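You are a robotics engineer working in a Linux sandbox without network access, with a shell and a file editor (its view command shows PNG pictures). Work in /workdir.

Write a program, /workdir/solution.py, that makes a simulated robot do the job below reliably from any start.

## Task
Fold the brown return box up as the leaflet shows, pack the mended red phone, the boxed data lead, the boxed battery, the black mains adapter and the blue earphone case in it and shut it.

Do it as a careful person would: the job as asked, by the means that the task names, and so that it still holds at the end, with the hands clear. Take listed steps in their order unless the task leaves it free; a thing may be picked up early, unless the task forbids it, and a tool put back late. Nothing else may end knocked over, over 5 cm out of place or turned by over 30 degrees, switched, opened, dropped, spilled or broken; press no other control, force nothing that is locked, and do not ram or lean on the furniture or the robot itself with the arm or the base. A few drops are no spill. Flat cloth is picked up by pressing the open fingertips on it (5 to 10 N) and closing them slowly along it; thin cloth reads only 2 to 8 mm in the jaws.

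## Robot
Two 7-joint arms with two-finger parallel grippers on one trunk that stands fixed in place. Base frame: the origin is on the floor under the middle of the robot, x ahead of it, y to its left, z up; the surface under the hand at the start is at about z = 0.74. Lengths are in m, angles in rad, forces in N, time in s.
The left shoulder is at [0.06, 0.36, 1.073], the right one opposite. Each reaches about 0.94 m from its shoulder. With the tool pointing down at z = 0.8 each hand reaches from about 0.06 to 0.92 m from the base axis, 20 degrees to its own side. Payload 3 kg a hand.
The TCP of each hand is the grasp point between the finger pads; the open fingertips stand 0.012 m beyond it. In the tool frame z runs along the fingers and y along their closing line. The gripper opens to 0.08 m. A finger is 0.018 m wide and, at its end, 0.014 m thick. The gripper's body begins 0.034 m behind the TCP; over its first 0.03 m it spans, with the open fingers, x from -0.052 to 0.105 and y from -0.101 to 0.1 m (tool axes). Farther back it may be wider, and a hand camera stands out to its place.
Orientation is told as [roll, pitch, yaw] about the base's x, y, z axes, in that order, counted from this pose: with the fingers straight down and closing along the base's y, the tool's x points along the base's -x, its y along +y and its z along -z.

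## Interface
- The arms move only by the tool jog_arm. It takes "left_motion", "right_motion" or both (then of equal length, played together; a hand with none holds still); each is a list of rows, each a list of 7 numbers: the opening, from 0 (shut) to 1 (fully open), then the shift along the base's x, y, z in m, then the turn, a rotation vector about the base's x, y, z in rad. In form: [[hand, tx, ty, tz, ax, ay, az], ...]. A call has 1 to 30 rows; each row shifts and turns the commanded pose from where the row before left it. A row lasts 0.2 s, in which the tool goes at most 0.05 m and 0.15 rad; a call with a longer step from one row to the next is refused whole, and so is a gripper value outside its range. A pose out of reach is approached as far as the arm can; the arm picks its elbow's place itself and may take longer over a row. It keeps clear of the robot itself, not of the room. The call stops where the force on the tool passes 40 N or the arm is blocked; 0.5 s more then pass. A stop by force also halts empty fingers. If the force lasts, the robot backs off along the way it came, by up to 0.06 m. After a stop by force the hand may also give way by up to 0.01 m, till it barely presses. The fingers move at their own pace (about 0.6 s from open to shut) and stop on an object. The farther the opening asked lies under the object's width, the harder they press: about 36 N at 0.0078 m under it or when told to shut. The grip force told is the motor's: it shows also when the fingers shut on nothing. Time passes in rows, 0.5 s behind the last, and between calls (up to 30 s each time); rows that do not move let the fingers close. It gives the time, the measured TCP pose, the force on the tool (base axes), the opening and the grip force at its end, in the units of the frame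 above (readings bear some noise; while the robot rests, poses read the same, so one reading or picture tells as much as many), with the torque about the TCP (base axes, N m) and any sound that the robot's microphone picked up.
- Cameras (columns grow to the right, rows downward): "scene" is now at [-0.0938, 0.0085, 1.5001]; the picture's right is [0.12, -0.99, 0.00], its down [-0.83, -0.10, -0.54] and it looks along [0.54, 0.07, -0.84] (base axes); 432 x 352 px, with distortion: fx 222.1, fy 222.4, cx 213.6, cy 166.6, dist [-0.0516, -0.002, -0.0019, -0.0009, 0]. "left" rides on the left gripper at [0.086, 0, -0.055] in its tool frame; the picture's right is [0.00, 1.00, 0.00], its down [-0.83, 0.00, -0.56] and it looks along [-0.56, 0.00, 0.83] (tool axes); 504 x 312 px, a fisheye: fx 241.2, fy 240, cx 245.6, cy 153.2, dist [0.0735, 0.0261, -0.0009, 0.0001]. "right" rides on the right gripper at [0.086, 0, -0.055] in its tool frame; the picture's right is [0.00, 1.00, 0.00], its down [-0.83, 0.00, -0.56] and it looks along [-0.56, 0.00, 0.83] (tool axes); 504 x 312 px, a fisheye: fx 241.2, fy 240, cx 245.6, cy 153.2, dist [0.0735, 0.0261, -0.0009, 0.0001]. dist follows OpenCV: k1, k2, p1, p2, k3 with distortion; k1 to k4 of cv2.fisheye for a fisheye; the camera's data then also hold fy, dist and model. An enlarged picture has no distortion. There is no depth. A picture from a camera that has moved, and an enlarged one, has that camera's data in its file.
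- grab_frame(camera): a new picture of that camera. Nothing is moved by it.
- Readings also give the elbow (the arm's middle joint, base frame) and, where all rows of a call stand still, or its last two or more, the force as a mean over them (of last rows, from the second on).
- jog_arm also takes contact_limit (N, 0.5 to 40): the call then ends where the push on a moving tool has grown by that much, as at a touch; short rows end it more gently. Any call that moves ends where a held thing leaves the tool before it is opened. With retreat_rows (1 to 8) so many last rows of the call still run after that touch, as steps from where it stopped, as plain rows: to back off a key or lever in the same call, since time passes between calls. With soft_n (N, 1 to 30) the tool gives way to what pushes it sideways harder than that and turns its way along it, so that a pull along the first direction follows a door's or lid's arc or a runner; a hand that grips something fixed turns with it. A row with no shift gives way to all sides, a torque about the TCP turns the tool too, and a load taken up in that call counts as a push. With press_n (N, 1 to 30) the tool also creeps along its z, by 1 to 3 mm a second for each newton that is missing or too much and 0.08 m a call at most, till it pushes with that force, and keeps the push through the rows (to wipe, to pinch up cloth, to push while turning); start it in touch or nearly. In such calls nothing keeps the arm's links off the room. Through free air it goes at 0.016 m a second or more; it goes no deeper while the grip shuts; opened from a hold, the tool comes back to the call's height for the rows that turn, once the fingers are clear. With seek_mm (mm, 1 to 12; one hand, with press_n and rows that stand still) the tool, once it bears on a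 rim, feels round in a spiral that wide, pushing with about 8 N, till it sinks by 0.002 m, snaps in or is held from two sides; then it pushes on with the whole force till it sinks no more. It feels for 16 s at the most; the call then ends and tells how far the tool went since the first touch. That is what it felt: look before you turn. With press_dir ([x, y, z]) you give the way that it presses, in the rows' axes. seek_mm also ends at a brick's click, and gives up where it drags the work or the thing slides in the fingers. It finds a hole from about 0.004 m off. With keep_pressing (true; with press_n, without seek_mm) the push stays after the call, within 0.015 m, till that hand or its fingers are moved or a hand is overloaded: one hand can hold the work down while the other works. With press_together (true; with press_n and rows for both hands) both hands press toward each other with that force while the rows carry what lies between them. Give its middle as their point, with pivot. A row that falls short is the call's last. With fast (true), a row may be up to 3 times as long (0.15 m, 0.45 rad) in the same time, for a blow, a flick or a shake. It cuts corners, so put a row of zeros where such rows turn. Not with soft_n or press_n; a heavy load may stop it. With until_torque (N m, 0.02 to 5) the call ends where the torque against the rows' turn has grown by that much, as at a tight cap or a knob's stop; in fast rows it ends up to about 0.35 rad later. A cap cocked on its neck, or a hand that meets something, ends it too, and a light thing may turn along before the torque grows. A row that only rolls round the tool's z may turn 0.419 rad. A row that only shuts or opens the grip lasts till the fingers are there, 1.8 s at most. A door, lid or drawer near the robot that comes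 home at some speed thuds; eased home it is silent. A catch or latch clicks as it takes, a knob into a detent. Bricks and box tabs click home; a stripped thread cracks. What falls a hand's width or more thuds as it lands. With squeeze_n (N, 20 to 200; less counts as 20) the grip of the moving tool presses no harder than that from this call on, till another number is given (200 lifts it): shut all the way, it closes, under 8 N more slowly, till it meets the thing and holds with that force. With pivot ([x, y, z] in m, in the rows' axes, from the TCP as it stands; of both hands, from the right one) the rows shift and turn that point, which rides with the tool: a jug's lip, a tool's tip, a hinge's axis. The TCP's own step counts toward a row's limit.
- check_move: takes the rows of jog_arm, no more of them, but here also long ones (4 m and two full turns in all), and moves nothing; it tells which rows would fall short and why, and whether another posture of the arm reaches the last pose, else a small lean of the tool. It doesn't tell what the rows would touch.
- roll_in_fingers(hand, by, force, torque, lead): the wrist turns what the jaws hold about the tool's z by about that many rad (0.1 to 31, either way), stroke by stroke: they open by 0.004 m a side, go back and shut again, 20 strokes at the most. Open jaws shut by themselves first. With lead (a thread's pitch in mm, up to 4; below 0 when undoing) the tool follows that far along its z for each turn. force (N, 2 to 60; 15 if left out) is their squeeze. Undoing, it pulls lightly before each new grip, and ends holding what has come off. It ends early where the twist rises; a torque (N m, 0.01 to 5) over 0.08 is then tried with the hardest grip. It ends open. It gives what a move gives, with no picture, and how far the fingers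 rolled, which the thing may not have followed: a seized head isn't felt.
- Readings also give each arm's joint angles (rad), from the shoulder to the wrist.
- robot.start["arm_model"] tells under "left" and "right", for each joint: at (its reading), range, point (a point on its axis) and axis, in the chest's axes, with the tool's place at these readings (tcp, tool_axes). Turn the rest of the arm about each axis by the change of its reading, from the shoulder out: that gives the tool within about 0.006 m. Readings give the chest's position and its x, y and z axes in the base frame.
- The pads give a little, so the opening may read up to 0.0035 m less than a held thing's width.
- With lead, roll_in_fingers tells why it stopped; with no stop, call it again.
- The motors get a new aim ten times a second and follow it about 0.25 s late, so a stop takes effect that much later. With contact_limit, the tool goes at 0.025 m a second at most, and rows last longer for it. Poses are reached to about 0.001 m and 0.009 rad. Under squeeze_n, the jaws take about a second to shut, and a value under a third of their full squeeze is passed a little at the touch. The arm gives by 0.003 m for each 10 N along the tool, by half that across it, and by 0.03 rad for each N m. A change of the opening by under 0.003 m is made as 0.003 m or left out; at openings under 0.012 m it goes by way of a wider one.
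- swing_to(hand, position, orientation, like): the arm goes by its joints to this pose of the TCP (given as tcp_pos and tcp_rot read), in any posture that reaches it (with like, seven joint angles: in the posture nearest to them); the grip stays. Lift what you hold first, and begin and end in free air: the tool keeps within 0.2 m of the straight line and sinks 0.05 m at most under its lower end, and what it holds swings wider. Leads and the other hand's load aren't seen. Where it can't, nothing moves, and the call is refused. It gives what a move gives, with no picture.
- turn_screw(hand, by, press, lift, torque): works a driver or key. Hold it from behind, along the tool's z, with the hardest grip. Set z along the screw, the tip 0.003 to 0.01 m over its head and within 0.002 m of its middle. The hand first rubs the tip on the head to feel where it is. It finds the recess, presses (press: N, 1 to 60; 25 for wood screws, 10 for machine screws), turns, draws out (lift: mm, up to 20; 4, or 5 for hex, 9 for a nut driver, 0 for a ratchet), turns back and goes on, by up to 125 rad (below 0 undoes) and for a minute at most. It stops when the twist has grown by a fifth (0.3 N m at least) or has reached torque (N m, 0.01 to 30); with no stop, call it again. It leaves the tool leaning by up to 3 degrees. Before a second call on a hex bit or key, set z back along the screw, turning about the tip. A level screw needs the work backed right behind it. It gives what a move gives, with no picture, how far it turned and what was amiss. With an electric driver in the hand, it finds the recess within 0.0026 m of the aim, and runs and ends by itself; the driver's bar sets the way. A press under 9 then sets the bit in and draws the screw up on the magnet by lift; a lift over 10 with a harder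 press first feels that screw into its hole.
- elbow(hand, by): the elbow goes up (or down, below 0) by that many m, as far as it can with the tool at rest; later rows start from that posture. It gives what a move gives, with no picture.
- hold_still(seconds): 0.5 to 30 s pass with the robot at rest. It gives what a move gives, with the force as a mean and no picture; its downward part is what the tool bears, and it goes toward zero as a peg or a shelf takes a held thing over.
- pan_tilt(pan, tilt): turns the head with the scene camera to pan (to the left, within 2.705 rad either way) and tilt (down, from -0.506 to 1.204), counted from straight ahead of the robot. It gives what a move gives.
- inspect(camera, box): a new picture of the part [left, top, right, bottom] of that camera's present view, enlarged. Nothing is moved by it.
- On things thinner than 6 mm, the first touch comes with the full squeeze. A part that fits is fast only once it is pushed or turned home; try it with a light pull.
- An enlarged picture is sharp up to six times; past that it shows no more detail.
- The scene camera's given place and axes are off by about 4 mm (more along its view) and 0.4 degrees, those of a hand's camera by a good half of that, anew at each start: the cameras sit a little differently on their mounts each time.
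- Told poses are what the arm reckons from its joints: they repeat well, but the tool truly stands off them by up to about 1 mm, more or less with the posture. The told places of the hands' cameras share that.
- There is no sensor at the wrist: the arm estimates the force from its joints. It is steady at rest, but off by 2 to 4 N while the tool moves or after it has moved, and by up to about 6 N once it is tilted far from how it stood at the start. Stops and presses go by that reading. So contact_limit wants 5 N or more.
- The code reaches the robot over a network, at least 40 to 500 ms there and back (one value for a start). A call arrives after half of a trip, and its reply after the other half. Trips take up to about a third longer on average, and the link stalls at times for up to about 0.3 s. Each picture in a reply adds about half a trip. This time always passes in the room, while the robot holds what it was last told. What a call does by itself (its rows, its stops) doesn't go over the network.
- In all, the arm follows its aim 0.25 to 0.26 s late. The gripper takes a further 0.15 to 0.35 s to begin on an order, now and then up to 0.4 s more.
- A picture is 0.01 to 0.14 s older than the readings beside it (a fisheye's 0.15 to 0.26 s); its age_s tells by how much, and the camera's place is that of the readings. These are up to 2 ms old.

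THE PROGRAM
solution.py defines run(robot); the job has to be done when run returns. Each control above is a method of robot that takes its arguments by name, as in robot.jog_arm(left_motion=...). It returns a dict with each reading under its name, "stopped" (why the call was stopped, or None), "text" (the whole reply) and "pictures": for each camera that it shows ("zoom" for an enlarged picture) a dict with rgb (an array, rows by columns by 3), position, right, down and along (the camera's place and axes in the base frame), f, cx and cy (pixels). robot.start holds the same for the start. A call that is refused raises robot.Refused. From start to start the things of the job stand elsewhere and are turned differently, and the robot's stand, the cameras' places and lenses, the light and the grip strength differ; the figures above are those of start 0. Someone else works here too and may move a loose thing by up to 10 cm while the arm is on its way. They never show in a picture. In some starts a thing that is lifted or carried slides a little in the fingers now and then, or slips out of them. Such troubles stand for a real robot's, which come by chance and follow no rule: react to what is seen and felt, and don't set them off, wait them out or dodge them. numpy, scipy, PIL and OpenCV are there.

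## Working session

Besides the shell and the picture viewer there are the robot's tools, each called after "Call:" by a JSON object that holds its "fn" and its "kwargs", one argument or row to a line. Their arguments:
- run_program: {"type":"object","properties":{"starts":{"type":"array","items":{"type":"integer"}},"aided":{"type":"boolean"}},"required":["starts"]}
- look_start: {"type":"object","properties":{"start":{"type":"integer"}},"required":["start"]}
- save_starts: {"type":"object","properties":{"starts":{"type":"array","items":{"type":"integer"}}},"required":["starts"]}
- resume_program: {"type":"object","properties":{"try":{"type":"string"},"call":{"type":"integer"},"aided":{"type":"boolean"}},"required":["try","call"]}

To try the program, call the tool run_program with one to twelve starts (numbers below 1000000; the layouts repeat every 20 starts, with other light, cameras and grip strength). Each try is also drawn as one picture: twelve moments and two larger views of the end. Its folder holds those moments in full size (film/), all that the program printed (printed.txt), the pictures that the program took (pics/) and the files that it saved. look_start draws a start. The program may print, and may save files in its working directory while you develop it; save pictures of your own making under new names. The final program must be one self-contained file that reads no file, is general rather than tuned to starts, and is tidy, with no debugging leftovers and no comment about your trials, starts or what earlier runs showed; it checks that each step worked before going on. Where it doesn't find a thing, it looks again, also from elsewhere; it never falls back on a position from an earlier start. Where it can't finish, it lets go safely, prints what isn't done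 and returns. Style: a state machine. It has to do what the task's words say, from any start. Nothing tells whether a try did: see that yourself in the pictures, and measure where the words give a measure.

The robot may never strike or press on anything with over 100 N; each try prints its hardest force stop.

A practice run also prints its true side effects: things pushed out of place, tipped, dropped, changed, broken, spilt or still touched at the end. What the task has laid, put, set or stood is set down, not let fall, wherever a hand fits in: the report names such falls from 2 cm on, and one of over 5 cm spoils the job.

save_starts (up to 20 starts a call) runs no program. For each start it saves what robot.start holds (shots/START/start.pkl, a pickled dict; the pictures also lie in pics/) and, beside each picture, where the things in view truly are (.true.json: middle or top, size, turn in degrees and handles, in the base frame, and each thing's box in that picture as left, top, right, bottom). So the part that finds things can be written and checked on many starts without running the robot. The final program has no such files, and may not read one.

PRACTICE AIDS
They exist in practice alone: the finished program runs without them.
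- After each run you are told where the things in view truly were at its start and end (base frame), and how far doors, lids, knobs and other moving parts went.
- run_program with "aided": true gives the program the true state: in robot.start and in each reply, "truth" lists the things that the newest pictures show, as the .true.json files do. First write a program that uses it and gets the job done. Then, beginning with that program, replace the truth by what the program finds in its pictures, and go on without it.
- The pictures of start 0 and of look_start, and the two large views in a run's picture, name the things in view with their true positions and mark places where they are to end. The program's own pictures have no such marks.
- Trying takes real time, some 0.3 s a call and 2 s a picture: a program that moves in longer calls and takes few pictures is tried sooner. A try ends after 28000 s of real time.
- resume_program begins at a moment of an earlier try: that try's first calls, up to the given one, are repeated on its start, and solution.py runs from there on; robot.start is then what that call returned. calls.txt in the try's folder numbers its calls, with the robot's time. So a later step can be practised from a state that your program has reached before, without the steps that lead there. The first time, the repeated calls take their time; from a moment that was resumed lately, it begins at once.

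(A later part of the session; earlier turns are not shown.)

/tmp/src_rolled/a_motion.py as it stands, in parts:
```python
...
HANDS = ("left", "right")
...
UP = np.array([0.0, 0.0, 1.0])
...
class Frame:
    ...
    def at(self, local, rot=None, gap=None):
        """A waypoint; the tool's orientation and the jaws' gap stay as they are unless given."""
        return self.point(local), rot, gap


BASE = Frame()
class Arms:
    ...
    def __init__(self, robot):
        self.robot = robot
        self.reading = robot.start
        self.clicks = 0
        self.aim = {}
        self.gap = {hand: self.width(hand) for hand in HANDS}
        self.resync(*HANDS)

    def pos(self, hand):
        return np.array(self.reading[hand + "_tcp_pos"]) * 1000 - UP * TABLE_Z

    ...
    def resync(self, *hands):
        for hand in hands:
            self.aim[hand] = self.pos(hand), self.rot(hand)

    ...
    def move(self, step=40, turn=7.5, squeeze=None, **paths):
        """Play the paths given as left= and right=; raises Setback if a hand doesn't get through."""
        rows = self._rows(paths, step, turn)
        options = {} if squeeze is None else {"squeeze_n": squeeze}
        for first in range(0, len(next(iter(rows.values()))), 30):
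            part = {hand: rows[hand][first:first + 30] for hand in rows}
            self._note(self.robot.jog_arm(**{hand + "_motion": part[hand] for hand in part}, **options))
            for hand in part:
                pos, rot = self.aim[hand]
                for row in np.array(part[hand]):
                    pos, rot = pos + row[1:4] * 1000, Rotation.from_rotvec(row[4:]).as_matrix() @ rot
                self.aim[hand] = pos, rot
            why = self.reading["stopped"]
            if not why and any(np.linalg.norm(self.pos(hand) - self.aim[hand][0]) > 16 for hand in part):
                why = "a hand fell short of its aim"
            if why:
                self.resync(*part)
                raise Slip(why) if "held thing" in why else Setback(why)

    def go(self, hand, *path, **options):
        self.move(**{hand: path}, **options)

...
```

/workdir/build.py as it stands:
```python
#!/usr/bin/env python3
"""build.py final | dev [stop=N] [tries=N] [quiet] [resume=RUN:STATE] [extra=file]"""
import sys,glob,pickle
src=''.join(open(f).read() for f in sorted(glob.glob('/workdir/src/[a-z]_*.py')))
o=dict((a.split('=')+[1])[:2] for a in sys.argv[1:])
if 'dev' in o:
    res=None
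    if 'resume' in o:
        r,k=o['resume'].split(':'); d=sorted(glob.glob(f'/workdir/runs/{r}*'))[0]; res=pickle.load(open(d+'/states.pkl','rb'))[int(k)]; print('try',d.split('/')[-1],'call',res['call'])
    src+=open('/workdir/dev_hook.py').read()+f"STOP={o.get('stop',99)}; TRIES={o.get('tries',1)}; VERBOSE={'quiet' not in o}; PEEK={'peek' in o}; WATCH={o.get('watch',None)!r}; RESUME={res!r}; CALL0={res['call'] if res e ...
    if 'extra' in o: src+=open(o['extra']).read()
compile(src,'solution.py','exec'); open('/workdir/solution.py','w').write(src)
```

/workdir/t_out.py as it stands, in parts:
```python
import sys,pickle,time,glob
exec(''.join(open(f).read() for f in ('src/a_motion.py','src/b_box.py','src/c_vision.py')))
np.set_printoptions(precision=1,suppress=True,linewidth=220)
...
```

```bash
cd /workdir; cat src/g_job.py src/h_run.py; cat dev_hook.py
```

```text
# ---------------------------------------------------------------- the job

SPRING_BACK = 0.553     # a crease rests further in by this share of any further bending
ATTEMPTS = 4


class Job:
    """What is known of the bench, and the states of the job."""

    def __init__(self, robot):
        self.arms = Arms(robot)
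        self.eyes = Eyes(robot, self.arms)
        self.box = self.tray = self.leaflet = self.table_edge = self.last_look = self.load = None
        self.bends = {}

    # ---- looking

    def headroom(self):
        return 290 if self.box is None else max(140, self.box.corners()[:, 2].max() + 60)

    def survey(self):
        """Find the blank, the tray, the leaflet and the table's edge, and calibrate the cameras on the blank."""
        arms, eyes = self.arms, self.eyes
        arms.park(height=290)
        bench = eyes.zoom_round(Frame(560, 100), 380)
        box = search_box(bench, Box(520, 180, 0), 250, range(-60, 61, 3))
        views = [eyes.zoom(eyes.window(box.corners()))]
        box, share = fit_box(views, box)
        require(share > 0.5, "the blank isn't in sight")
        for hand, v in (("left", 100), ("right", -100)):
            views += [eyes.from_above(hand, box.point((0, v, 0)), azimuth) for azimuth in (180, 0)]
            arms.park(hand, height=260)
        box, share = fit_box(views, box, mounts=eyes.mounts, reaches=(10, 5, 3, 3))
        require(share > 0.8, "the pictures of the blank disagree")
        bench.set_mount(eyes.mounts["scene"])
        goods = [find_good(bench, good, Frame(box.x, box.y - 330), 280) for good in GOODS.values()]
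        goods = [good.origin for good in goods if good]
        require(goods, "the goods aren't in sight")
        self.tray = find_tray(bench, Frame(*np.mean(goods, 0)[:2]))
        self.leaflet = find_leaflet(bench, Frame(box.x + 200, box.y))
        self.table_edge = find_table_edge(bench, Frame(box.x, 0))
        require(self.tray and self.leaflet, "the tray or the leaflet isn't in sight")
        self.box = box
        self.look()

    def look(self, *creases, expect=({},)):
        """Take the hands away, find the box anew in one of the expected shapes and measure the given creases."""
        self.arms.park(height=self.headroom())
        shapes = [self.box.folded(angles) for angles in expect]
        for reach in (0, 150, 300):
            if reach:
                box = search_box(self.eyes.zoom_round(self.box, reach + 250), shapes[0], reach, self.box.yaw + np.arange(-45, 46, 3))
                shapes = [shape.moved(box.x, box.y, box.yaw) for shape in shapes]
            window = self.eyes.window(np.concatenate([shape.corners() for shape in shapes]))
            view = self.eyes.zoom(window)
            box, share = max((measure_box(view, shape, creases, self.table_edge) for shape in shapes), key=lambda fit: fit[1])
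            if share > 0.65:
                self.box, self.last_look = box, (window, view)
                return
        raise Setback("the box isn't to be found")

    def reach(self, **goals):
        """Bring the hands over their places of work, and make sure that the box hasn't moved meanwhile."""
        self.arms.travel(self.headroom(), **goals)
        window, before = self.last_look
        require(not has_moved(self.box, before, self.eyes.zoom(window)), "the box has been moved")
        return Folder(self.arms, self.box)

    # ---- sliding the box

    def station(self, back_from_leaflet, from_tray):
        """A place for the box with room for the hands between it and the leaflet."""
        x = min(max(515, self.table_edge + 120), self.leaflet - back_from_leaflet)
        tray_end = self.tray.point([(u, TRAY_WIDTH / 2, 0) for u in (-TRAY_LENGTH / 2, TRAY_LENGTH / 2)])[:, 1].max()
        return Frame(x, tray_end + from_tray)

    def slide_to(self, goal):
        """Take the box by a wall that stands and slide it to the goal."""
        arms, box = self.arms, self.box
        if np.linalg.norm(goal.origin - box.origin) < 8 and abs(box.yaw) < 3:
            return
        grip, azimuth, gap = ((0, -88, 50), 180, 40) if box.angles["inner wall"] > 60 else ((-112, 0, 50), -90, 64)
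        self.reach(right=box.at(grip + 70 * UP, box.tool(azimuth), gap))
        arms.go("right", box.at(grip), step=25)
        require(1.5 < arms.jaws("right", 0, squeeze=20) < 13, "the wall isn't in the jaws")
        path = []
        for share in (0.25, 0.5, 0.75, 1):
            x, y, _ = box.origin + share * (goal.origin - box.origin)
            self.box = box.moved(x, y + 0.4 * abs(box.yaw) * sin(180 * share), box.yaw * (1 - share))
            path.append(self.box.at(grip, self.box.tool(azimuth)))
        arms.go("right", *path, step=12, turn=1.7)
        arms.jaws("right", gap)
        self.look()
        require(np.linalg.norm(goal.origin - self.box.origin) < 12 and abs(self.box.yaw) < 4, "the box didn't slide along")

    # ---- folding

    def next_bend(self, name, usual, rest):
        """How far to bend a crease so that it comes to rest as wanted, judged by the last bend."""
        if name in self.bends and self.box.angles[name] > rest - 25:
            usual = self.bends[name] + (rest - self.box.angles[name]) / SPRING_BACK
        self.bends[name] = min(usual, 176)
        return self.bends[name]

    def raise_panel(self, name, hand, rot, holder, alongs, length, radius, bend, rest, expect=None):
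        """Pry a flat panel off the table and bend it past its place, while the other hand holds the card down."""
        angle = self.box.angles[name]
        if angle > rest - 8:
            return
        other, = set(HANDS) - {hand}
        pry_at, bend_at = (Crease(name, along) for along in alongs)
        above = (bend_at if angle > 10 else pry_at).behind(0, length + 7)
        folder = self.reach(**{hand: self.box.at((*above[:2], 100), rot, 0), other: holder})
        folder.hold_down(other)
        if angle <= 10:
            folder.pry(hand, pry_at, length, 45)
            folder.drop_edge(hand, pry_at, length, 45)
        folder.overbend(hand, bend_at, length, radius, self.next_bend(name, bend, rest), angle > 45)
        self.look(name, expect=[{name: rest, **(expect or {})}])
        require(self.box.angles[name] > rest - 8, f"the {name} doesn't stand")

    def raise_side(self, side):
        if side == "far":
            self.slide_to(self.station(285, 240))
        box, sag = self.box, {f"{side} front ear": -10, f"{side} back ear": -10}
        if side == "near":
            holder = box.at((40, 75, 100), box.tool(180, 20, 8), 0)
            self.raise_panel("near side", "right", box.tool(-90, -10), holder, (-20, -70), WALL, 48, 156, 76, sag)
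        else:
            holder = box.at((-50, -75, 110), box.tool(0), 0)
            self.raise_panel("far side", "left", box.tool(90), holder, (20, 75), WALL, 48, 156, 76, sag)

    def fold_ear(self, side, end):
        name = f"{side} {end} ear"
        if self.box.angles[name] > 78:
            return
        self.slide_to(self.station(285, 240) if side == "far" else self.station(160, 275))
        box, s, e = self.box, SIGN[side], SIGN[end]
        hand, other = HANDS[::e]
        folder = self.reach(**{hand: box.at((s * (SIDE_U + 4), e * (EAR_V + 50), 110), box.tool(90 * e, 0, 4 * s * e), 64),
                               other: box.at((10, -120 * e, 110), box.tool(90 - 90 * e, 15, 5 - 5 * e), 0)})
        folder.hold_down(other)
        folder.turn_ear(hand, side, end, 7 if name in self.bends else 8.8)
        self.bends[name] = 170
        self.look(name, expect=[{name: 87}])
        require(self.box.angles[name] > 78, f"the {name} isn't turned in")

    def latch_front(self):
        """Raise the front wall, roll it over the ears and press its tabs into the base."""
        self.slide_to(self.station(160, 275))
        arms, box, u, length = self.arms, self.box, 62, 131.5
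        crease, holder = Crease("front wall", u), box.at((-20, 78, 110), box.tool(180, 0, 12), 0)
        folder = self.reach(left=holder, right=box.at((u, -243, 80), box.tool(180, 10), 0))
        folder.hold_down("left")
        if box.angles["front wall"] < 4:
            folder.pry("right", crease, length, 41, push=6)
            folder.drop_edge("right", crease, length, 41)
        folder.pry("right", crease, length, 18, push=5, start=6)
        folder.roll_over("right", u)
        arms.go("left", box.at((-10, 78, 30)), box.at((-10, 100, 80)), box.at((0, 100, 80), box.tool(90)))
        folder.seat_ears("left", "right")
        arms.go("left", box.at((0, 110, 150), box.tool(90)), box.at((-10, 100, 150), holder[1]))
        arms.clicks = 0
        folder.fold_inner_wall("right")
        arms.go("left", holder)
        folder.hold_down("left", 15)
        for _ in range(3):
            if arms.clicks < 2:
                folder.rock_tabs_home("right")
        arms.jaws("right", 40)
        require(arms.clicks >= 2, "the tabs didn't click home")
        self.look(expect=[LATCHED])

    def crease_wing(self, side):
        self.slide_to(self.station(270 if side == "far" else 175, 115))
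        box = self.box
        if side == "near":
            holder = box.at((28, 312, 100), box.tool(180, 20, 8), 0)
            self.raise_panel("near wing", "right", box.tool(-90, -10), holder, (235, 218), WING, 43, 168, 87)
        else:
            holder = box.at((-70, 200, 110), box.tool(0, 20), 0)
            self.raise_panel("far wing", "left", box.tool(90), holder, (275, 285), WING, 43, 168, 87)

    def crease_flap(self):
        self.slide_to(self.station(175, 115))
        holder = self.box.at((0, 176, 110), self.box.tool(-90, -12), 40)
        self.raise_panel("flap", "left", self.box.tool(180), holder, (35, 35), FLAP + 1, 43, 124, 58)

    def raise_back(self):
        """Swing the lid up by its flap till the back wall stands, and ease it back to rest."""
        self.slide_to(self.station(175, 115))
        arms, box = self.arms, self.box

        def on_flap(back, lid, flap, out=40, gap=None):
            place = vec(20, WALL_V, CARD / 2)
            for length, slope in zip((WALL, FLAP_V - LID_V, out), np.cumsum([back, lid, flap])):
                place += length * vec(0, cos(slope), sin(slope))
            return box.at(place, box.tool(180, 0, 90 - back - lid - flap), gap)

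        self.reach(left=on_flap(0, 0, 70, 110, 40), right=box.at((-40, -88, 130), box.tool(180, -25), 40))
        arms.go("right", box.at((-50, -88, 80)), box.at((-40, -88, 54)), step=25)
        require(7 < arms.jaws("right", 0, squeeze=40) < 14, "the front wall isn't in the jaws")
        arms.go("left", on_flap(0, 0, 70), step=20)
        require(1.5 < arms.jaws("left", 0, squeeze=40) < 6, "the flap isn't in the jaws")
        swing = ((4, 4, 69), (10, 9, 66), (22, 16, 58), (35, 21, 48), (50, 25, 36), (65, 26, 25), (78, 25, 16),
                 (88, 23, 10), (78, 23, 16), (65, 20, 25), (55, 16, 33), (45, 12, 40))
        arms.go("left", *(on_flap(*angles) for angles in swing), step=12)
        arms.jaws("left", 80)
        arms.go("left", on_flap(*swing[-1], 120))
        arms.jaws("right", 40)
        self.box = box.folded({"back wall": 23, "lid": 8, "flap": 40})
        self.look("back wall")
        require(self.box.angles["back wall"] > 12, "the back wall hasn't come up")

    # ---- packing

    def locate(self, name):
        """Find a good on the tray, else in the box or round about; tells its frame."""
        eyes, good, box, tray = self.eyes, GOODS[name], self.box, self.tray
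        self.arms.park("right", height=self.headroom())
        searches = [(False, tray, 170), (True, box, 120), (False, tray, 270), (True, tray, 200), (False, box, 250)]
        for from_above, around, reach in searches:
            view = eyes.from_above("right", around.origin, 270) if from_above else eyes.zoom_round(around, reach + 40)
            place = find_good(view, good, around, reach)
            if place:
                return place
            self.arms.park("right", height=self.headroom())
        raise Setback(f"the {name} isn't to be found")

    def is_packed(self, good, place):
        """Whether the good lies in the box and leaves room for the wings and the flap."""
        u, v, _ = self.box.local(place.point(good.outline())).T
        return np.abs(u).max() < 106 and -79 < v.min() and v.max() < 90

    def grip_on(self, good, place):
        """The frame in which the jaws take a good across its width."""
        return Frame(place.x, place.y, self.tray.yaw - 90 if good.is_round else 270 + wrap(2 * (place.yaw - 270)) / 2)

    def pick(self, name, place):
        """Take a good as deep as the tray allows; where a finger lands on the rim, the good is first drawn inwards."""
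        arms, good = self.arms, GOODS[name]
        for _ in range(3):
            grip = self.grip_on(good, place)
            arms.travel(130, right=grip.at((0, 0, 110), grip.tool(0), good.width + 16))
            place = find_good(self.eyes.grab("right"), good, grip, 110)
            require(place, f"the {name} isn't under the hand")
            if np.linalg.norm(place.origin - grip.origin) < 15:
                break
        grip, top = self.grip_on(good, place), TRAY_FLOOR + good.height
        arms.go("right", grip.at((0, 0, top + TIP + 4), grip.tool(0)), step=25)
        for _ in range(4):
            blocked = arms.lower("right", TRAY_FLOOR + TIP - 0.5)
            height = arms.pos("right")[2]
            require(top + TIP - height > 7, f"a finger has landed beside the {name}")
            arms.go("right", grip.at((0, 0, height + blocked)))
            require(abs(arms.jaws("right", 0, squeeze=20) - good.width) < 5, f"the {name} isn't in the jaws")
            self.load = good
            if height < TRAY_RIM + TIP - 2.5:
                break
            grip = Frame(*grip.point((0, 12 * np.sign(grip.local(self.tray.origin)[1]), 0))[:2], grip.yaw)
            arms.go("right", grip.at((0, 0, height + 1)), step=4)
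            arms.jaws("right", good.width + 9)
        require(arms.width("right") < good.width + 5, f"the {name} can't be taken deep enough")
        arms.go("right", grip.at((0, 0, height + 10)), step=5)

    def put_down(self, height):
        """Lower what the right hand holds to that height, or till it rests on something, and let go of it."""
        self.arms.lower("right", height)
        self.arms.jaws("right", self.load.width + 8)
        self.load = None

    def pack(self, name):
        arms, box, good = self.arms, self.box, GOODS[name]
        place = self.locate(name)
        if self.is_packed(good, place):
            return
        self.pick(name, place)
        u, v = good.berth
        azimuth = 0 if u < 0 else 180
        arms.go("right", BASE.at((*arms.aim["right"][0][:2], 95)),
                box.at((u, v, 95), box.tool(azimuth, 0, 9 * np.sign(u * -v))), box.at((u, v, 38)), step=30)
        self.put_down(22)
        arms.go("right", box.at((u, v, 120), box.tool(azimuth)), step=20)
        place = find_good(self.eyes.grab("right"), good, Frame(*box.point((u, v, 0))[:2]), 40)
        require(place and self.is_packed(good, place), f"the {name} isn't in its place in the box")

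    # ---- shutting

    def shut_lid(self):
        """Bring the lid over with the left gripper's body, tuck the flap in with the right fingers and press the lid home."""
        self.look()
        arms, box = self.arms, self.box

        def finger(v, z, u=0, gap=None):
            return box.at((u, v - 13.4, z + 7.3), box.tool(-90, -25), gap)

        def body(v, z):
            flare = 14 + 12.4 * min(1, (111.5 - z) / 40)
            return box.at((-35, v + BODY_END, z - BODY_FOOT), box.tool(180), 80 if v > 52 else min(80, 2 * (v + 5 - flare)))

        rot, shift = box.moved(0, 0, 0).placements()["flap"]
        _, v, z = rot @ PANELS["flap"].hinge + shift - PANELS["back wall"].hinge
        radius, drop = np.hypot(v, z), np.clip(z - 49, 5, 69)
        arc = [(WALL_V + radius * cos(a), max(51, radius * sin(a) - drop)) for a in np.linspace(np.degrees(np.arctan2(z, v)), 60, 5)]
        self.reach(left=body(arc[0][0] + 45, 290), right=finger(-112, 123, -35, 80))
        arms.go("right", finger(-102, 42, -35))
        arms.go("right", finger(-94.5, 42, -35), step=4)
        arms.swing("left", body(arc[0][0] + 45, 150), [-1.0, 0.5, 0.7, 2.55, -1.0, 0.4, 0.6])
        arms.go("left", body(arc[0][0] + 25, 51))
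        over = arc + [(150, 118), (120, 108), (108, 106), (93, 106), (80, 104), (70, 101), (61, 94)]
        arms.go("left", *(body(*place) for place in over), step=12)
        arms.go("right", finger(-130, 50, -35), finger(-165, 120, gap=0), finger(-135, 165))
        arms.go("left", body(55, 89), body(50, 83), body(50, 80), step=3)
        arms.go("right", finger(-125, 175), finger(-92, 170))
        tuck = ((-92, 150), (-92, 135), (-90, 122), (-85, 112), (-78, 104), (-72, 98))
        arms.go("right", *(finger(*place) for place in tuck), step=6)
        arms.move(left=[body(49, 76), body(48, 73), body(48, 70)],
                  right=[finger(-72, 89), finger(-74, 82), finger(-77, 76)], step=2)
        arms.go("right", finger(-92, 78), finger(-95, 112), finger(-52, 112), step=10)
        arms.go("right", finger(-52, 72), step=4)
        arms.go("left", box.at((-35, 175, 45)), box.at((-35, 190, 140)), step=10)
        arms.go("right", finger(-52, 100), step=10)
        self.look("lid", "back wall", expect=[SHUT, AJAR])
        require(self.box.angles["back wall"] + self.box.angles["lid"] > 174, "the lid isn't down")

    # ---- after a setback

    def let_go(self):
        """Free both hands and lift them off the work."""
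        arms = self.arms
        arms.resync(*HANDS)
        if self.load and abs(arms.width("right") - self.load.width) < 5:
            self.put_down(TIP + 2)
        self.load = None
        for hand in HANDS:
            if arms.pos(hand)[2] < 200:
                if arms.width(hand) > 1:
                    arms.jaws(hand, min(80, arms.width(hand) + 20))
                arms.go(hand, BASE.at(arms.pos(hand) + 70 * UP), step=15)

    def recover(self):
        self.let_go()
        if self.box:
            self.look()


STATES = [("find the things", Job.survey),
          *((f"raise the {side} side", Job.raise_side, side) for side in ("near", "far")),
          *((f"turn in the {side} {end} ear", Job.fold_ear, side, end) for side in ("far", "near") for end in ("back", "front")),
          ("roll the front wall over", Job.latch_front),
          *((f"crease the {side} wing", Job.crease_wing, side) for side in ("far", "near")),
          ("crease the flap", Job.crease_flap),
          ("raise the back wall", Job.raise_back),
          *((f"pack the {name}", Job.pack, name) for name in GOODS),
          ("shut the lid", Job.shut_lid)]


def run(robot):
    job = Job(robot)
    state, setbacks = 0, 0
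    while state < len(STATES) and setbacks < ATTEMPTS:
        name, action, *arguments = STATES[state]
        try:
            if setbacks:
                job.recover()
            action(job, *arguments)
            state, setbacks = state + 1, 0
        except (Setback, robot.Refused) as setback:
            print(f"{name}: {setback}")
            setbacks += 1
    if state < len(STATES):
        with suppress(Setback, robot.Refused):
            job.let_go()
        print("Not done:", ", ".join(name for name, *_ in STATES[state:]))


# ======== dev
import pickle, re, base64, zlib, sys, time
np.set_printoptions(precision=1, suppress=True, linewidth=200)
TN={'red phone':'mended red phone','data lead':'boxed data lead','battery':'boxed battery','mains adapter':'black mains adapter','earphone case':'blue earphone case'}
def tname(n): return 'brown return box '+n.replace('near','left').replace('far','right').replace('wing','lid wing').replace('flap','lid flap')
class Spy:
    def __init__(s,robot):
        s.r=robot; s.start=robot.start; s.Refused=robot.Refused; s.n=CALL0; s.T={}; s.fresh={}; s.log=[]; s.tag=''; s.trace=open('trace.txt','w'); s.job=None
        s.take(robot.start)
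    def take(s,r):
        if r.get('truth'):
            s.fresh={t['name']:t for t in r['truth']}; s.T.update(s.fresh)
    def __getattr__(s,name):
        f=getattr(s.r,name)
        def call(**k):
            s.n+=1; r=f(**k); s.take(r)
            b=s.job and s.job.box
            for c,p in r['pictures'].items():
                s.log.append((s.n,s.tag,k.get('camera'),p,dict(s.T),list(s.fresh),b and (b.x,b.y,b.yaw,dict(b.angles)),{c:m.copy() for c,m in s.job.eyes.mounts.items()}))
            if 'left_tcp_pos' in r:
                fr=b or BASE; t=f"{s.n} {s.tag[:14]} {name[:4]} t={r['clock']}"
                for h in HANDS:
                    if h+'_motion' in k or name!='jog_arm': t+=f" {h[0]}{fr.local(np.array(r[h+'_tcp_pos'])*1000-UP*740)} F{np.array(r[h+'_force'])@fr.axes} w{r[h+'_width']*1000:.1f}"
                extra=[l[:160] for l in r['text'].split('\n') if not re.match(r'(left_|right_|chest|head|clock|taken|stops so|\w+ joints allow)',l) and 'times; it has' not in l]
                print(re.sub(r' +',' ',t),*extra,file=s.trace,flush=True)
                if WATCH and name=='jog_arm' and b and s.tag.startswith(WATCH):
                    s.job.eyes.zoom_round(Frame(*b.point((0,-60,0))[:2]) if WATCH=='roll' else b,125 if WATCH=='roll' else 170); t=s.box(); e=b.local(t.origin)
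                    print('      ',*sorted(f"{''.join(w[0] for w in k[17:].split())}={x['now']}" for k,x in s.fresh.items() if 'now' in x and (WATCH!='roll' or 'back' not in k)),f'box {e[0]:.1f} {e[1]:.1f} {t.yaw-b.yaw:.1f}',file=s.trace,flush=True)
            return r
        return call
    def box(s):
        t=s.T.get('brown return box')
        if not t: return None
        yaw=t['yaw']; c=np.array(t['centre'][:2])*1000
        for k in ('lid flap','lid','back wall'):
            x=s.fresh.get('brown return box '+k)
            if x and 'brown return box' in s.fresh and x['pivot'][2]<0.745:
                d=np.array(x['pivot'][:2])*1000-c; yaw=np.degrees(np.arctan2(-d[0],d[1])); break
        return Frame(*c,yaw)
def say(*a):
    print(*a,file=SPY.trace,flush=True)
    if VERBOSE: print(*a)
_look=Job.look
def look(job,*creases,**k):
    _look(job,*creases,**k); t=SPY.box(); b=job.box
    if t:
        e=t.local(b.origin); A={n:(b.angles[n],SPY.fresh[tname(n)]['now']) for n in PANELS if tname(n) in SPY.fresh}
        say(f"  look@{SPY.n} ({b.x:.0f},{b.y:.0f},{b.yaw:.1f}) err {e[0]:.1f} {e[1]:.1f} {b.yaw-t.yaw:.1f} q={LAST['q']:.2f}",*[f"{''.join(w[0] for w in n.replace('near','l').replace('far','r').split())}={a:.0f}/{x:.0f}" for n,(a,x) in A.items() if n in creases or abs(a-x)>5])
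    else: say(f"  look@{SPY.n} ({b.x:.0f},{b.y:.0f},{b.yaw:.1f}) q={LAST['q']:.2f}",*[f"{n}={b.angles[n]:.0f}" for n in creases])
Job.look=look
LAST={}
def peek(cls,name):
    f=getattr(cls,name)
    def g(self,*a,**k):
        r=f(self,*a,**k); b=SPY.job.box
        if PEEK:
            SPY.job.eyes.zoom_round(Frame(*b.point((0,-60,0))[:2]),125); t=SPY.box(); e=b.local(t.origin)
            print('  peek',name,*sorted(f"{''.join(w[0] for w in k[17:].split())}={x['now']}" for k,x in SPY.fresh.items() if 'now' in x and 'back' not in k),f'box {e[0]:.1f} {e[1]:.1f} {t.yaw-b.yaw:.1f}',file=SPY.trace,flush=True)
        return r
    setattr(cls,name,g)
for _n in ('roll_over','seat_ears','fold_inner_wall'): peek(Folder,_n)
_travel=Arms.travel
def travel(arms,*a,**goals):
    _travel(arms,*a,**goals)
    print('    drift',*[f"{h[0]}{arms.pos(h)-arms.aim[h][0]} {np.degrees(Rotation.from_matrix(arms.rot(h)@arms.aim[h][1].T).as_rotvec())}" for h in HANDS if h in goals],file=SPY.trace)
Arms.travel=travel
_fit=fit_box
def fit_box(*a,**k):
    b,q=_fit(*a,**k); LAST['q']=q; print(f'    fit {b.x:.1f} {b.y:.1f} {b.yaw:.1f} q={q:.2f}',file=SPY.trace); return b,q
_fg=find_good
def find_good(view,good,*a,**k):
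    f=_fg(view,good,*a,**k); n=[k for k,g in GOODS.items() if g is good][0]; t=SPY.T.get(TN[n])
    print(f'    good@{SPY.n} {n} {view.camera}',f and (f.origin[:2],round(float(f.yaw))),t and (np.array(t['centre'])*1000,t['yaw'],t['tilt']),file=SPY.trace)
    return f
def pack_state(job):
    d={k:v for k,v in vars(job).items() if k not in('arms','eyes','last_look','load')}
    def plain(v):
        if isinstance(v,Box): return ('Box',float(v.x),float(v.y),float(v.yaw),{k:float(a) for k,a in v.angles.items()})
        if isinstance(v,Frame): return ('Frame',float(v.x),float(v.y),float(v.yaw))
        if isinstance(v,dict): return {k:plain(x) for k,x in v.items()}
        if isinstance(v,np.generic): return v.item()
        return v
    return dict(job={k:plain(v) for k,v in d.items()},mounts={c:m.tolist() for c,m in job.eyes.mounts.items()},
                aim={h:(p.tolist(),r.tolist()) for h,(p,r) in job.arms.aim.items()},gap={h:float(g) for h,g in job.arms.gap.items()})
def run(robot):
    global SPY
    if 'left_tcp_pos' not in robot.start: robot.start.update({k:v for k,v in robot.hold_still(seconds=0.5).items() if k!='pictures'}); globals()['CALL0']+=1
    SPY=robot=Spy(robot); job=SPY.job=Job(robot); state=setbacks=0; saved={}; t0=time.time()
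    if RESUME:
        state=RESUME['state']
        def un(v):
            if isinstance(v,tuple) and v and v[0] in('Box','Frame'): return globals()[v[0]](*v[1:])
            if isinstance(v,dict): return {k:un(x) for k,x in v.items()}
            return v
        for k,v in RESUME['job'].items(): setattr(job,k,un(v))
        job.eyes.mounts={c:np.array(m) for c,m in RESUME['mounts'].items()}
        job.arms.aim={h:(np.array(p),np.array(r)) for h,(p,r) in RESUME['aim'].items()}; job.arms.gap=RESUME['gap']
        if job.box and state not in OVERRIDE: job.look()
    try:
        while state<min(len(STATES),STOP) and setbacks<TRIES:
            name,action,*arguments=STATES[state]; SPY.tag=name
            if not setbacks: saved[state]=dict(pack_state(job),state=state,call=SPY.n); say(f'{state} {name} @{SPY.n}')
            try:
                if setbacks: job.recover()
                if state in OVERRIDE: OVERRIDE[state](job,robot)
                else: action(job,*arguments)
                state,setbacks=state+1,0
            except (Setback,robot.Refused) as e:
                t=f'!! {state} {name} @{SPY.n}: {str(e)[:150]}'; print(t); print(t,file=SPY.trace); setbacks+=1
                if setbacks>=TRIES:
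                    print('   q',*[job.arms.reading[h+'_joint angles'] for h in HANDS])
                    if job.box: job.eyes.zoom(job.eyes.window(job.box.corners())); print('  ',{''.join(w[0] for w in k[17:].split()):t['now'] for k,t in SPY.fresh.items() if abs(t.get('now',0))>1})
        saved[state+100*bool(setbacks)]=dict(pack_state(job),state=state,call=SPY.n)
        print(f'end state {state}/{len(STATES)} calls {SPY.n} clock {job.arms.reading["clock"]} real {time.time()-t0:.0f}')
    finally:
        pickle.dump(saved,open('states.pkl','wb')); pickle.dump(SPY.log,open('log.pkl','wb'))
OVERRIDE={}
```

```bash
cd /workdir; python3 - <<'E'
import re
p='src/g_job.py'; s=open(p).read()
s=s.replace("""        arms = self.arms
        arms.resync(*HANDS)
        if self.load""","""        arms = self.arms
        if self.load""")
s=s.replace("arms.go(hand, BASE.at(arms.pos(hand) + 70 * UP), step=15)","arms.go(hand, BASE.at(arms.aim[hand][0] + 70 * UP), step=15)")
open(p,'w').write(s)
p='src/a_motion.py'; s=open(p).read()
s=s.replace("""                self.resync(*part)
                raise Slip""","""                self.resync(*HANDS)
                raise Slip""")
open(p,'w').write(s)
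E
./build.py dev quiet peek tries=3; nproc; cat sm.py; cat tr.sh
```

```text
2
#!/usr/bin/env python3
"""sm.py RUN : looks per state in short"""
import sys,glob,re,pickle
for d in sorted(sum((glob.glob(f'/workdir/runs/{a}*') for a in sys.argv[1:]),[])):
    out=[]
    for l in open(d+'/trace.txt'):
        m=re.match(r'(\d+) [a-z ]+ @(\d+)$',l)
        if m: out.append(f'[{m[1]}@{m[2]}]')
        elif l.startswith('!!'): out.append('!!')
        else:
            m=re.match(r'  look@\d+ \S+ (?:err (\S+) (\S+) (\S+) )?q=(\S+)(.*)',l)
            if m:
                bad=m[1] and (abs(float(m[1]))>1.5 or abs(float(m[2]))>2 or abs(float(m[3]))>0.6)
                t=(f'e{m[1]},{m[2]},{m[3]}' if bad else '')+(f' q{m[4]}' if float(m[4])<0.8 else '')+m[5]
                if t.strip(): out.append(t.strip())
    print(d.split('/')[-1],*out)
#!/bin/bash
# tr.sh RUN FROM TO
awk -v a=$2 -v b=$3 '/^[0-9]+ .* (jog_|hold|swin) t=/{n=$1} n>=a && n<=b' /workdir/runs/$1*/trace.txt | grep -v "hold t=\|^    fit\|^    drift" | sed -E 's/^([0-9]+) .* (jog_|swin) t=[0-9.]+/\1/;s/stopped in row [0-9]+ \((left|right) hand\): //;s/the held thing left the tool.*measured one/SLIP/;s/\(the readings.*//;s/\[ /[/g;s/ \]/]/g' | cut -c1-${4:-130}
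```

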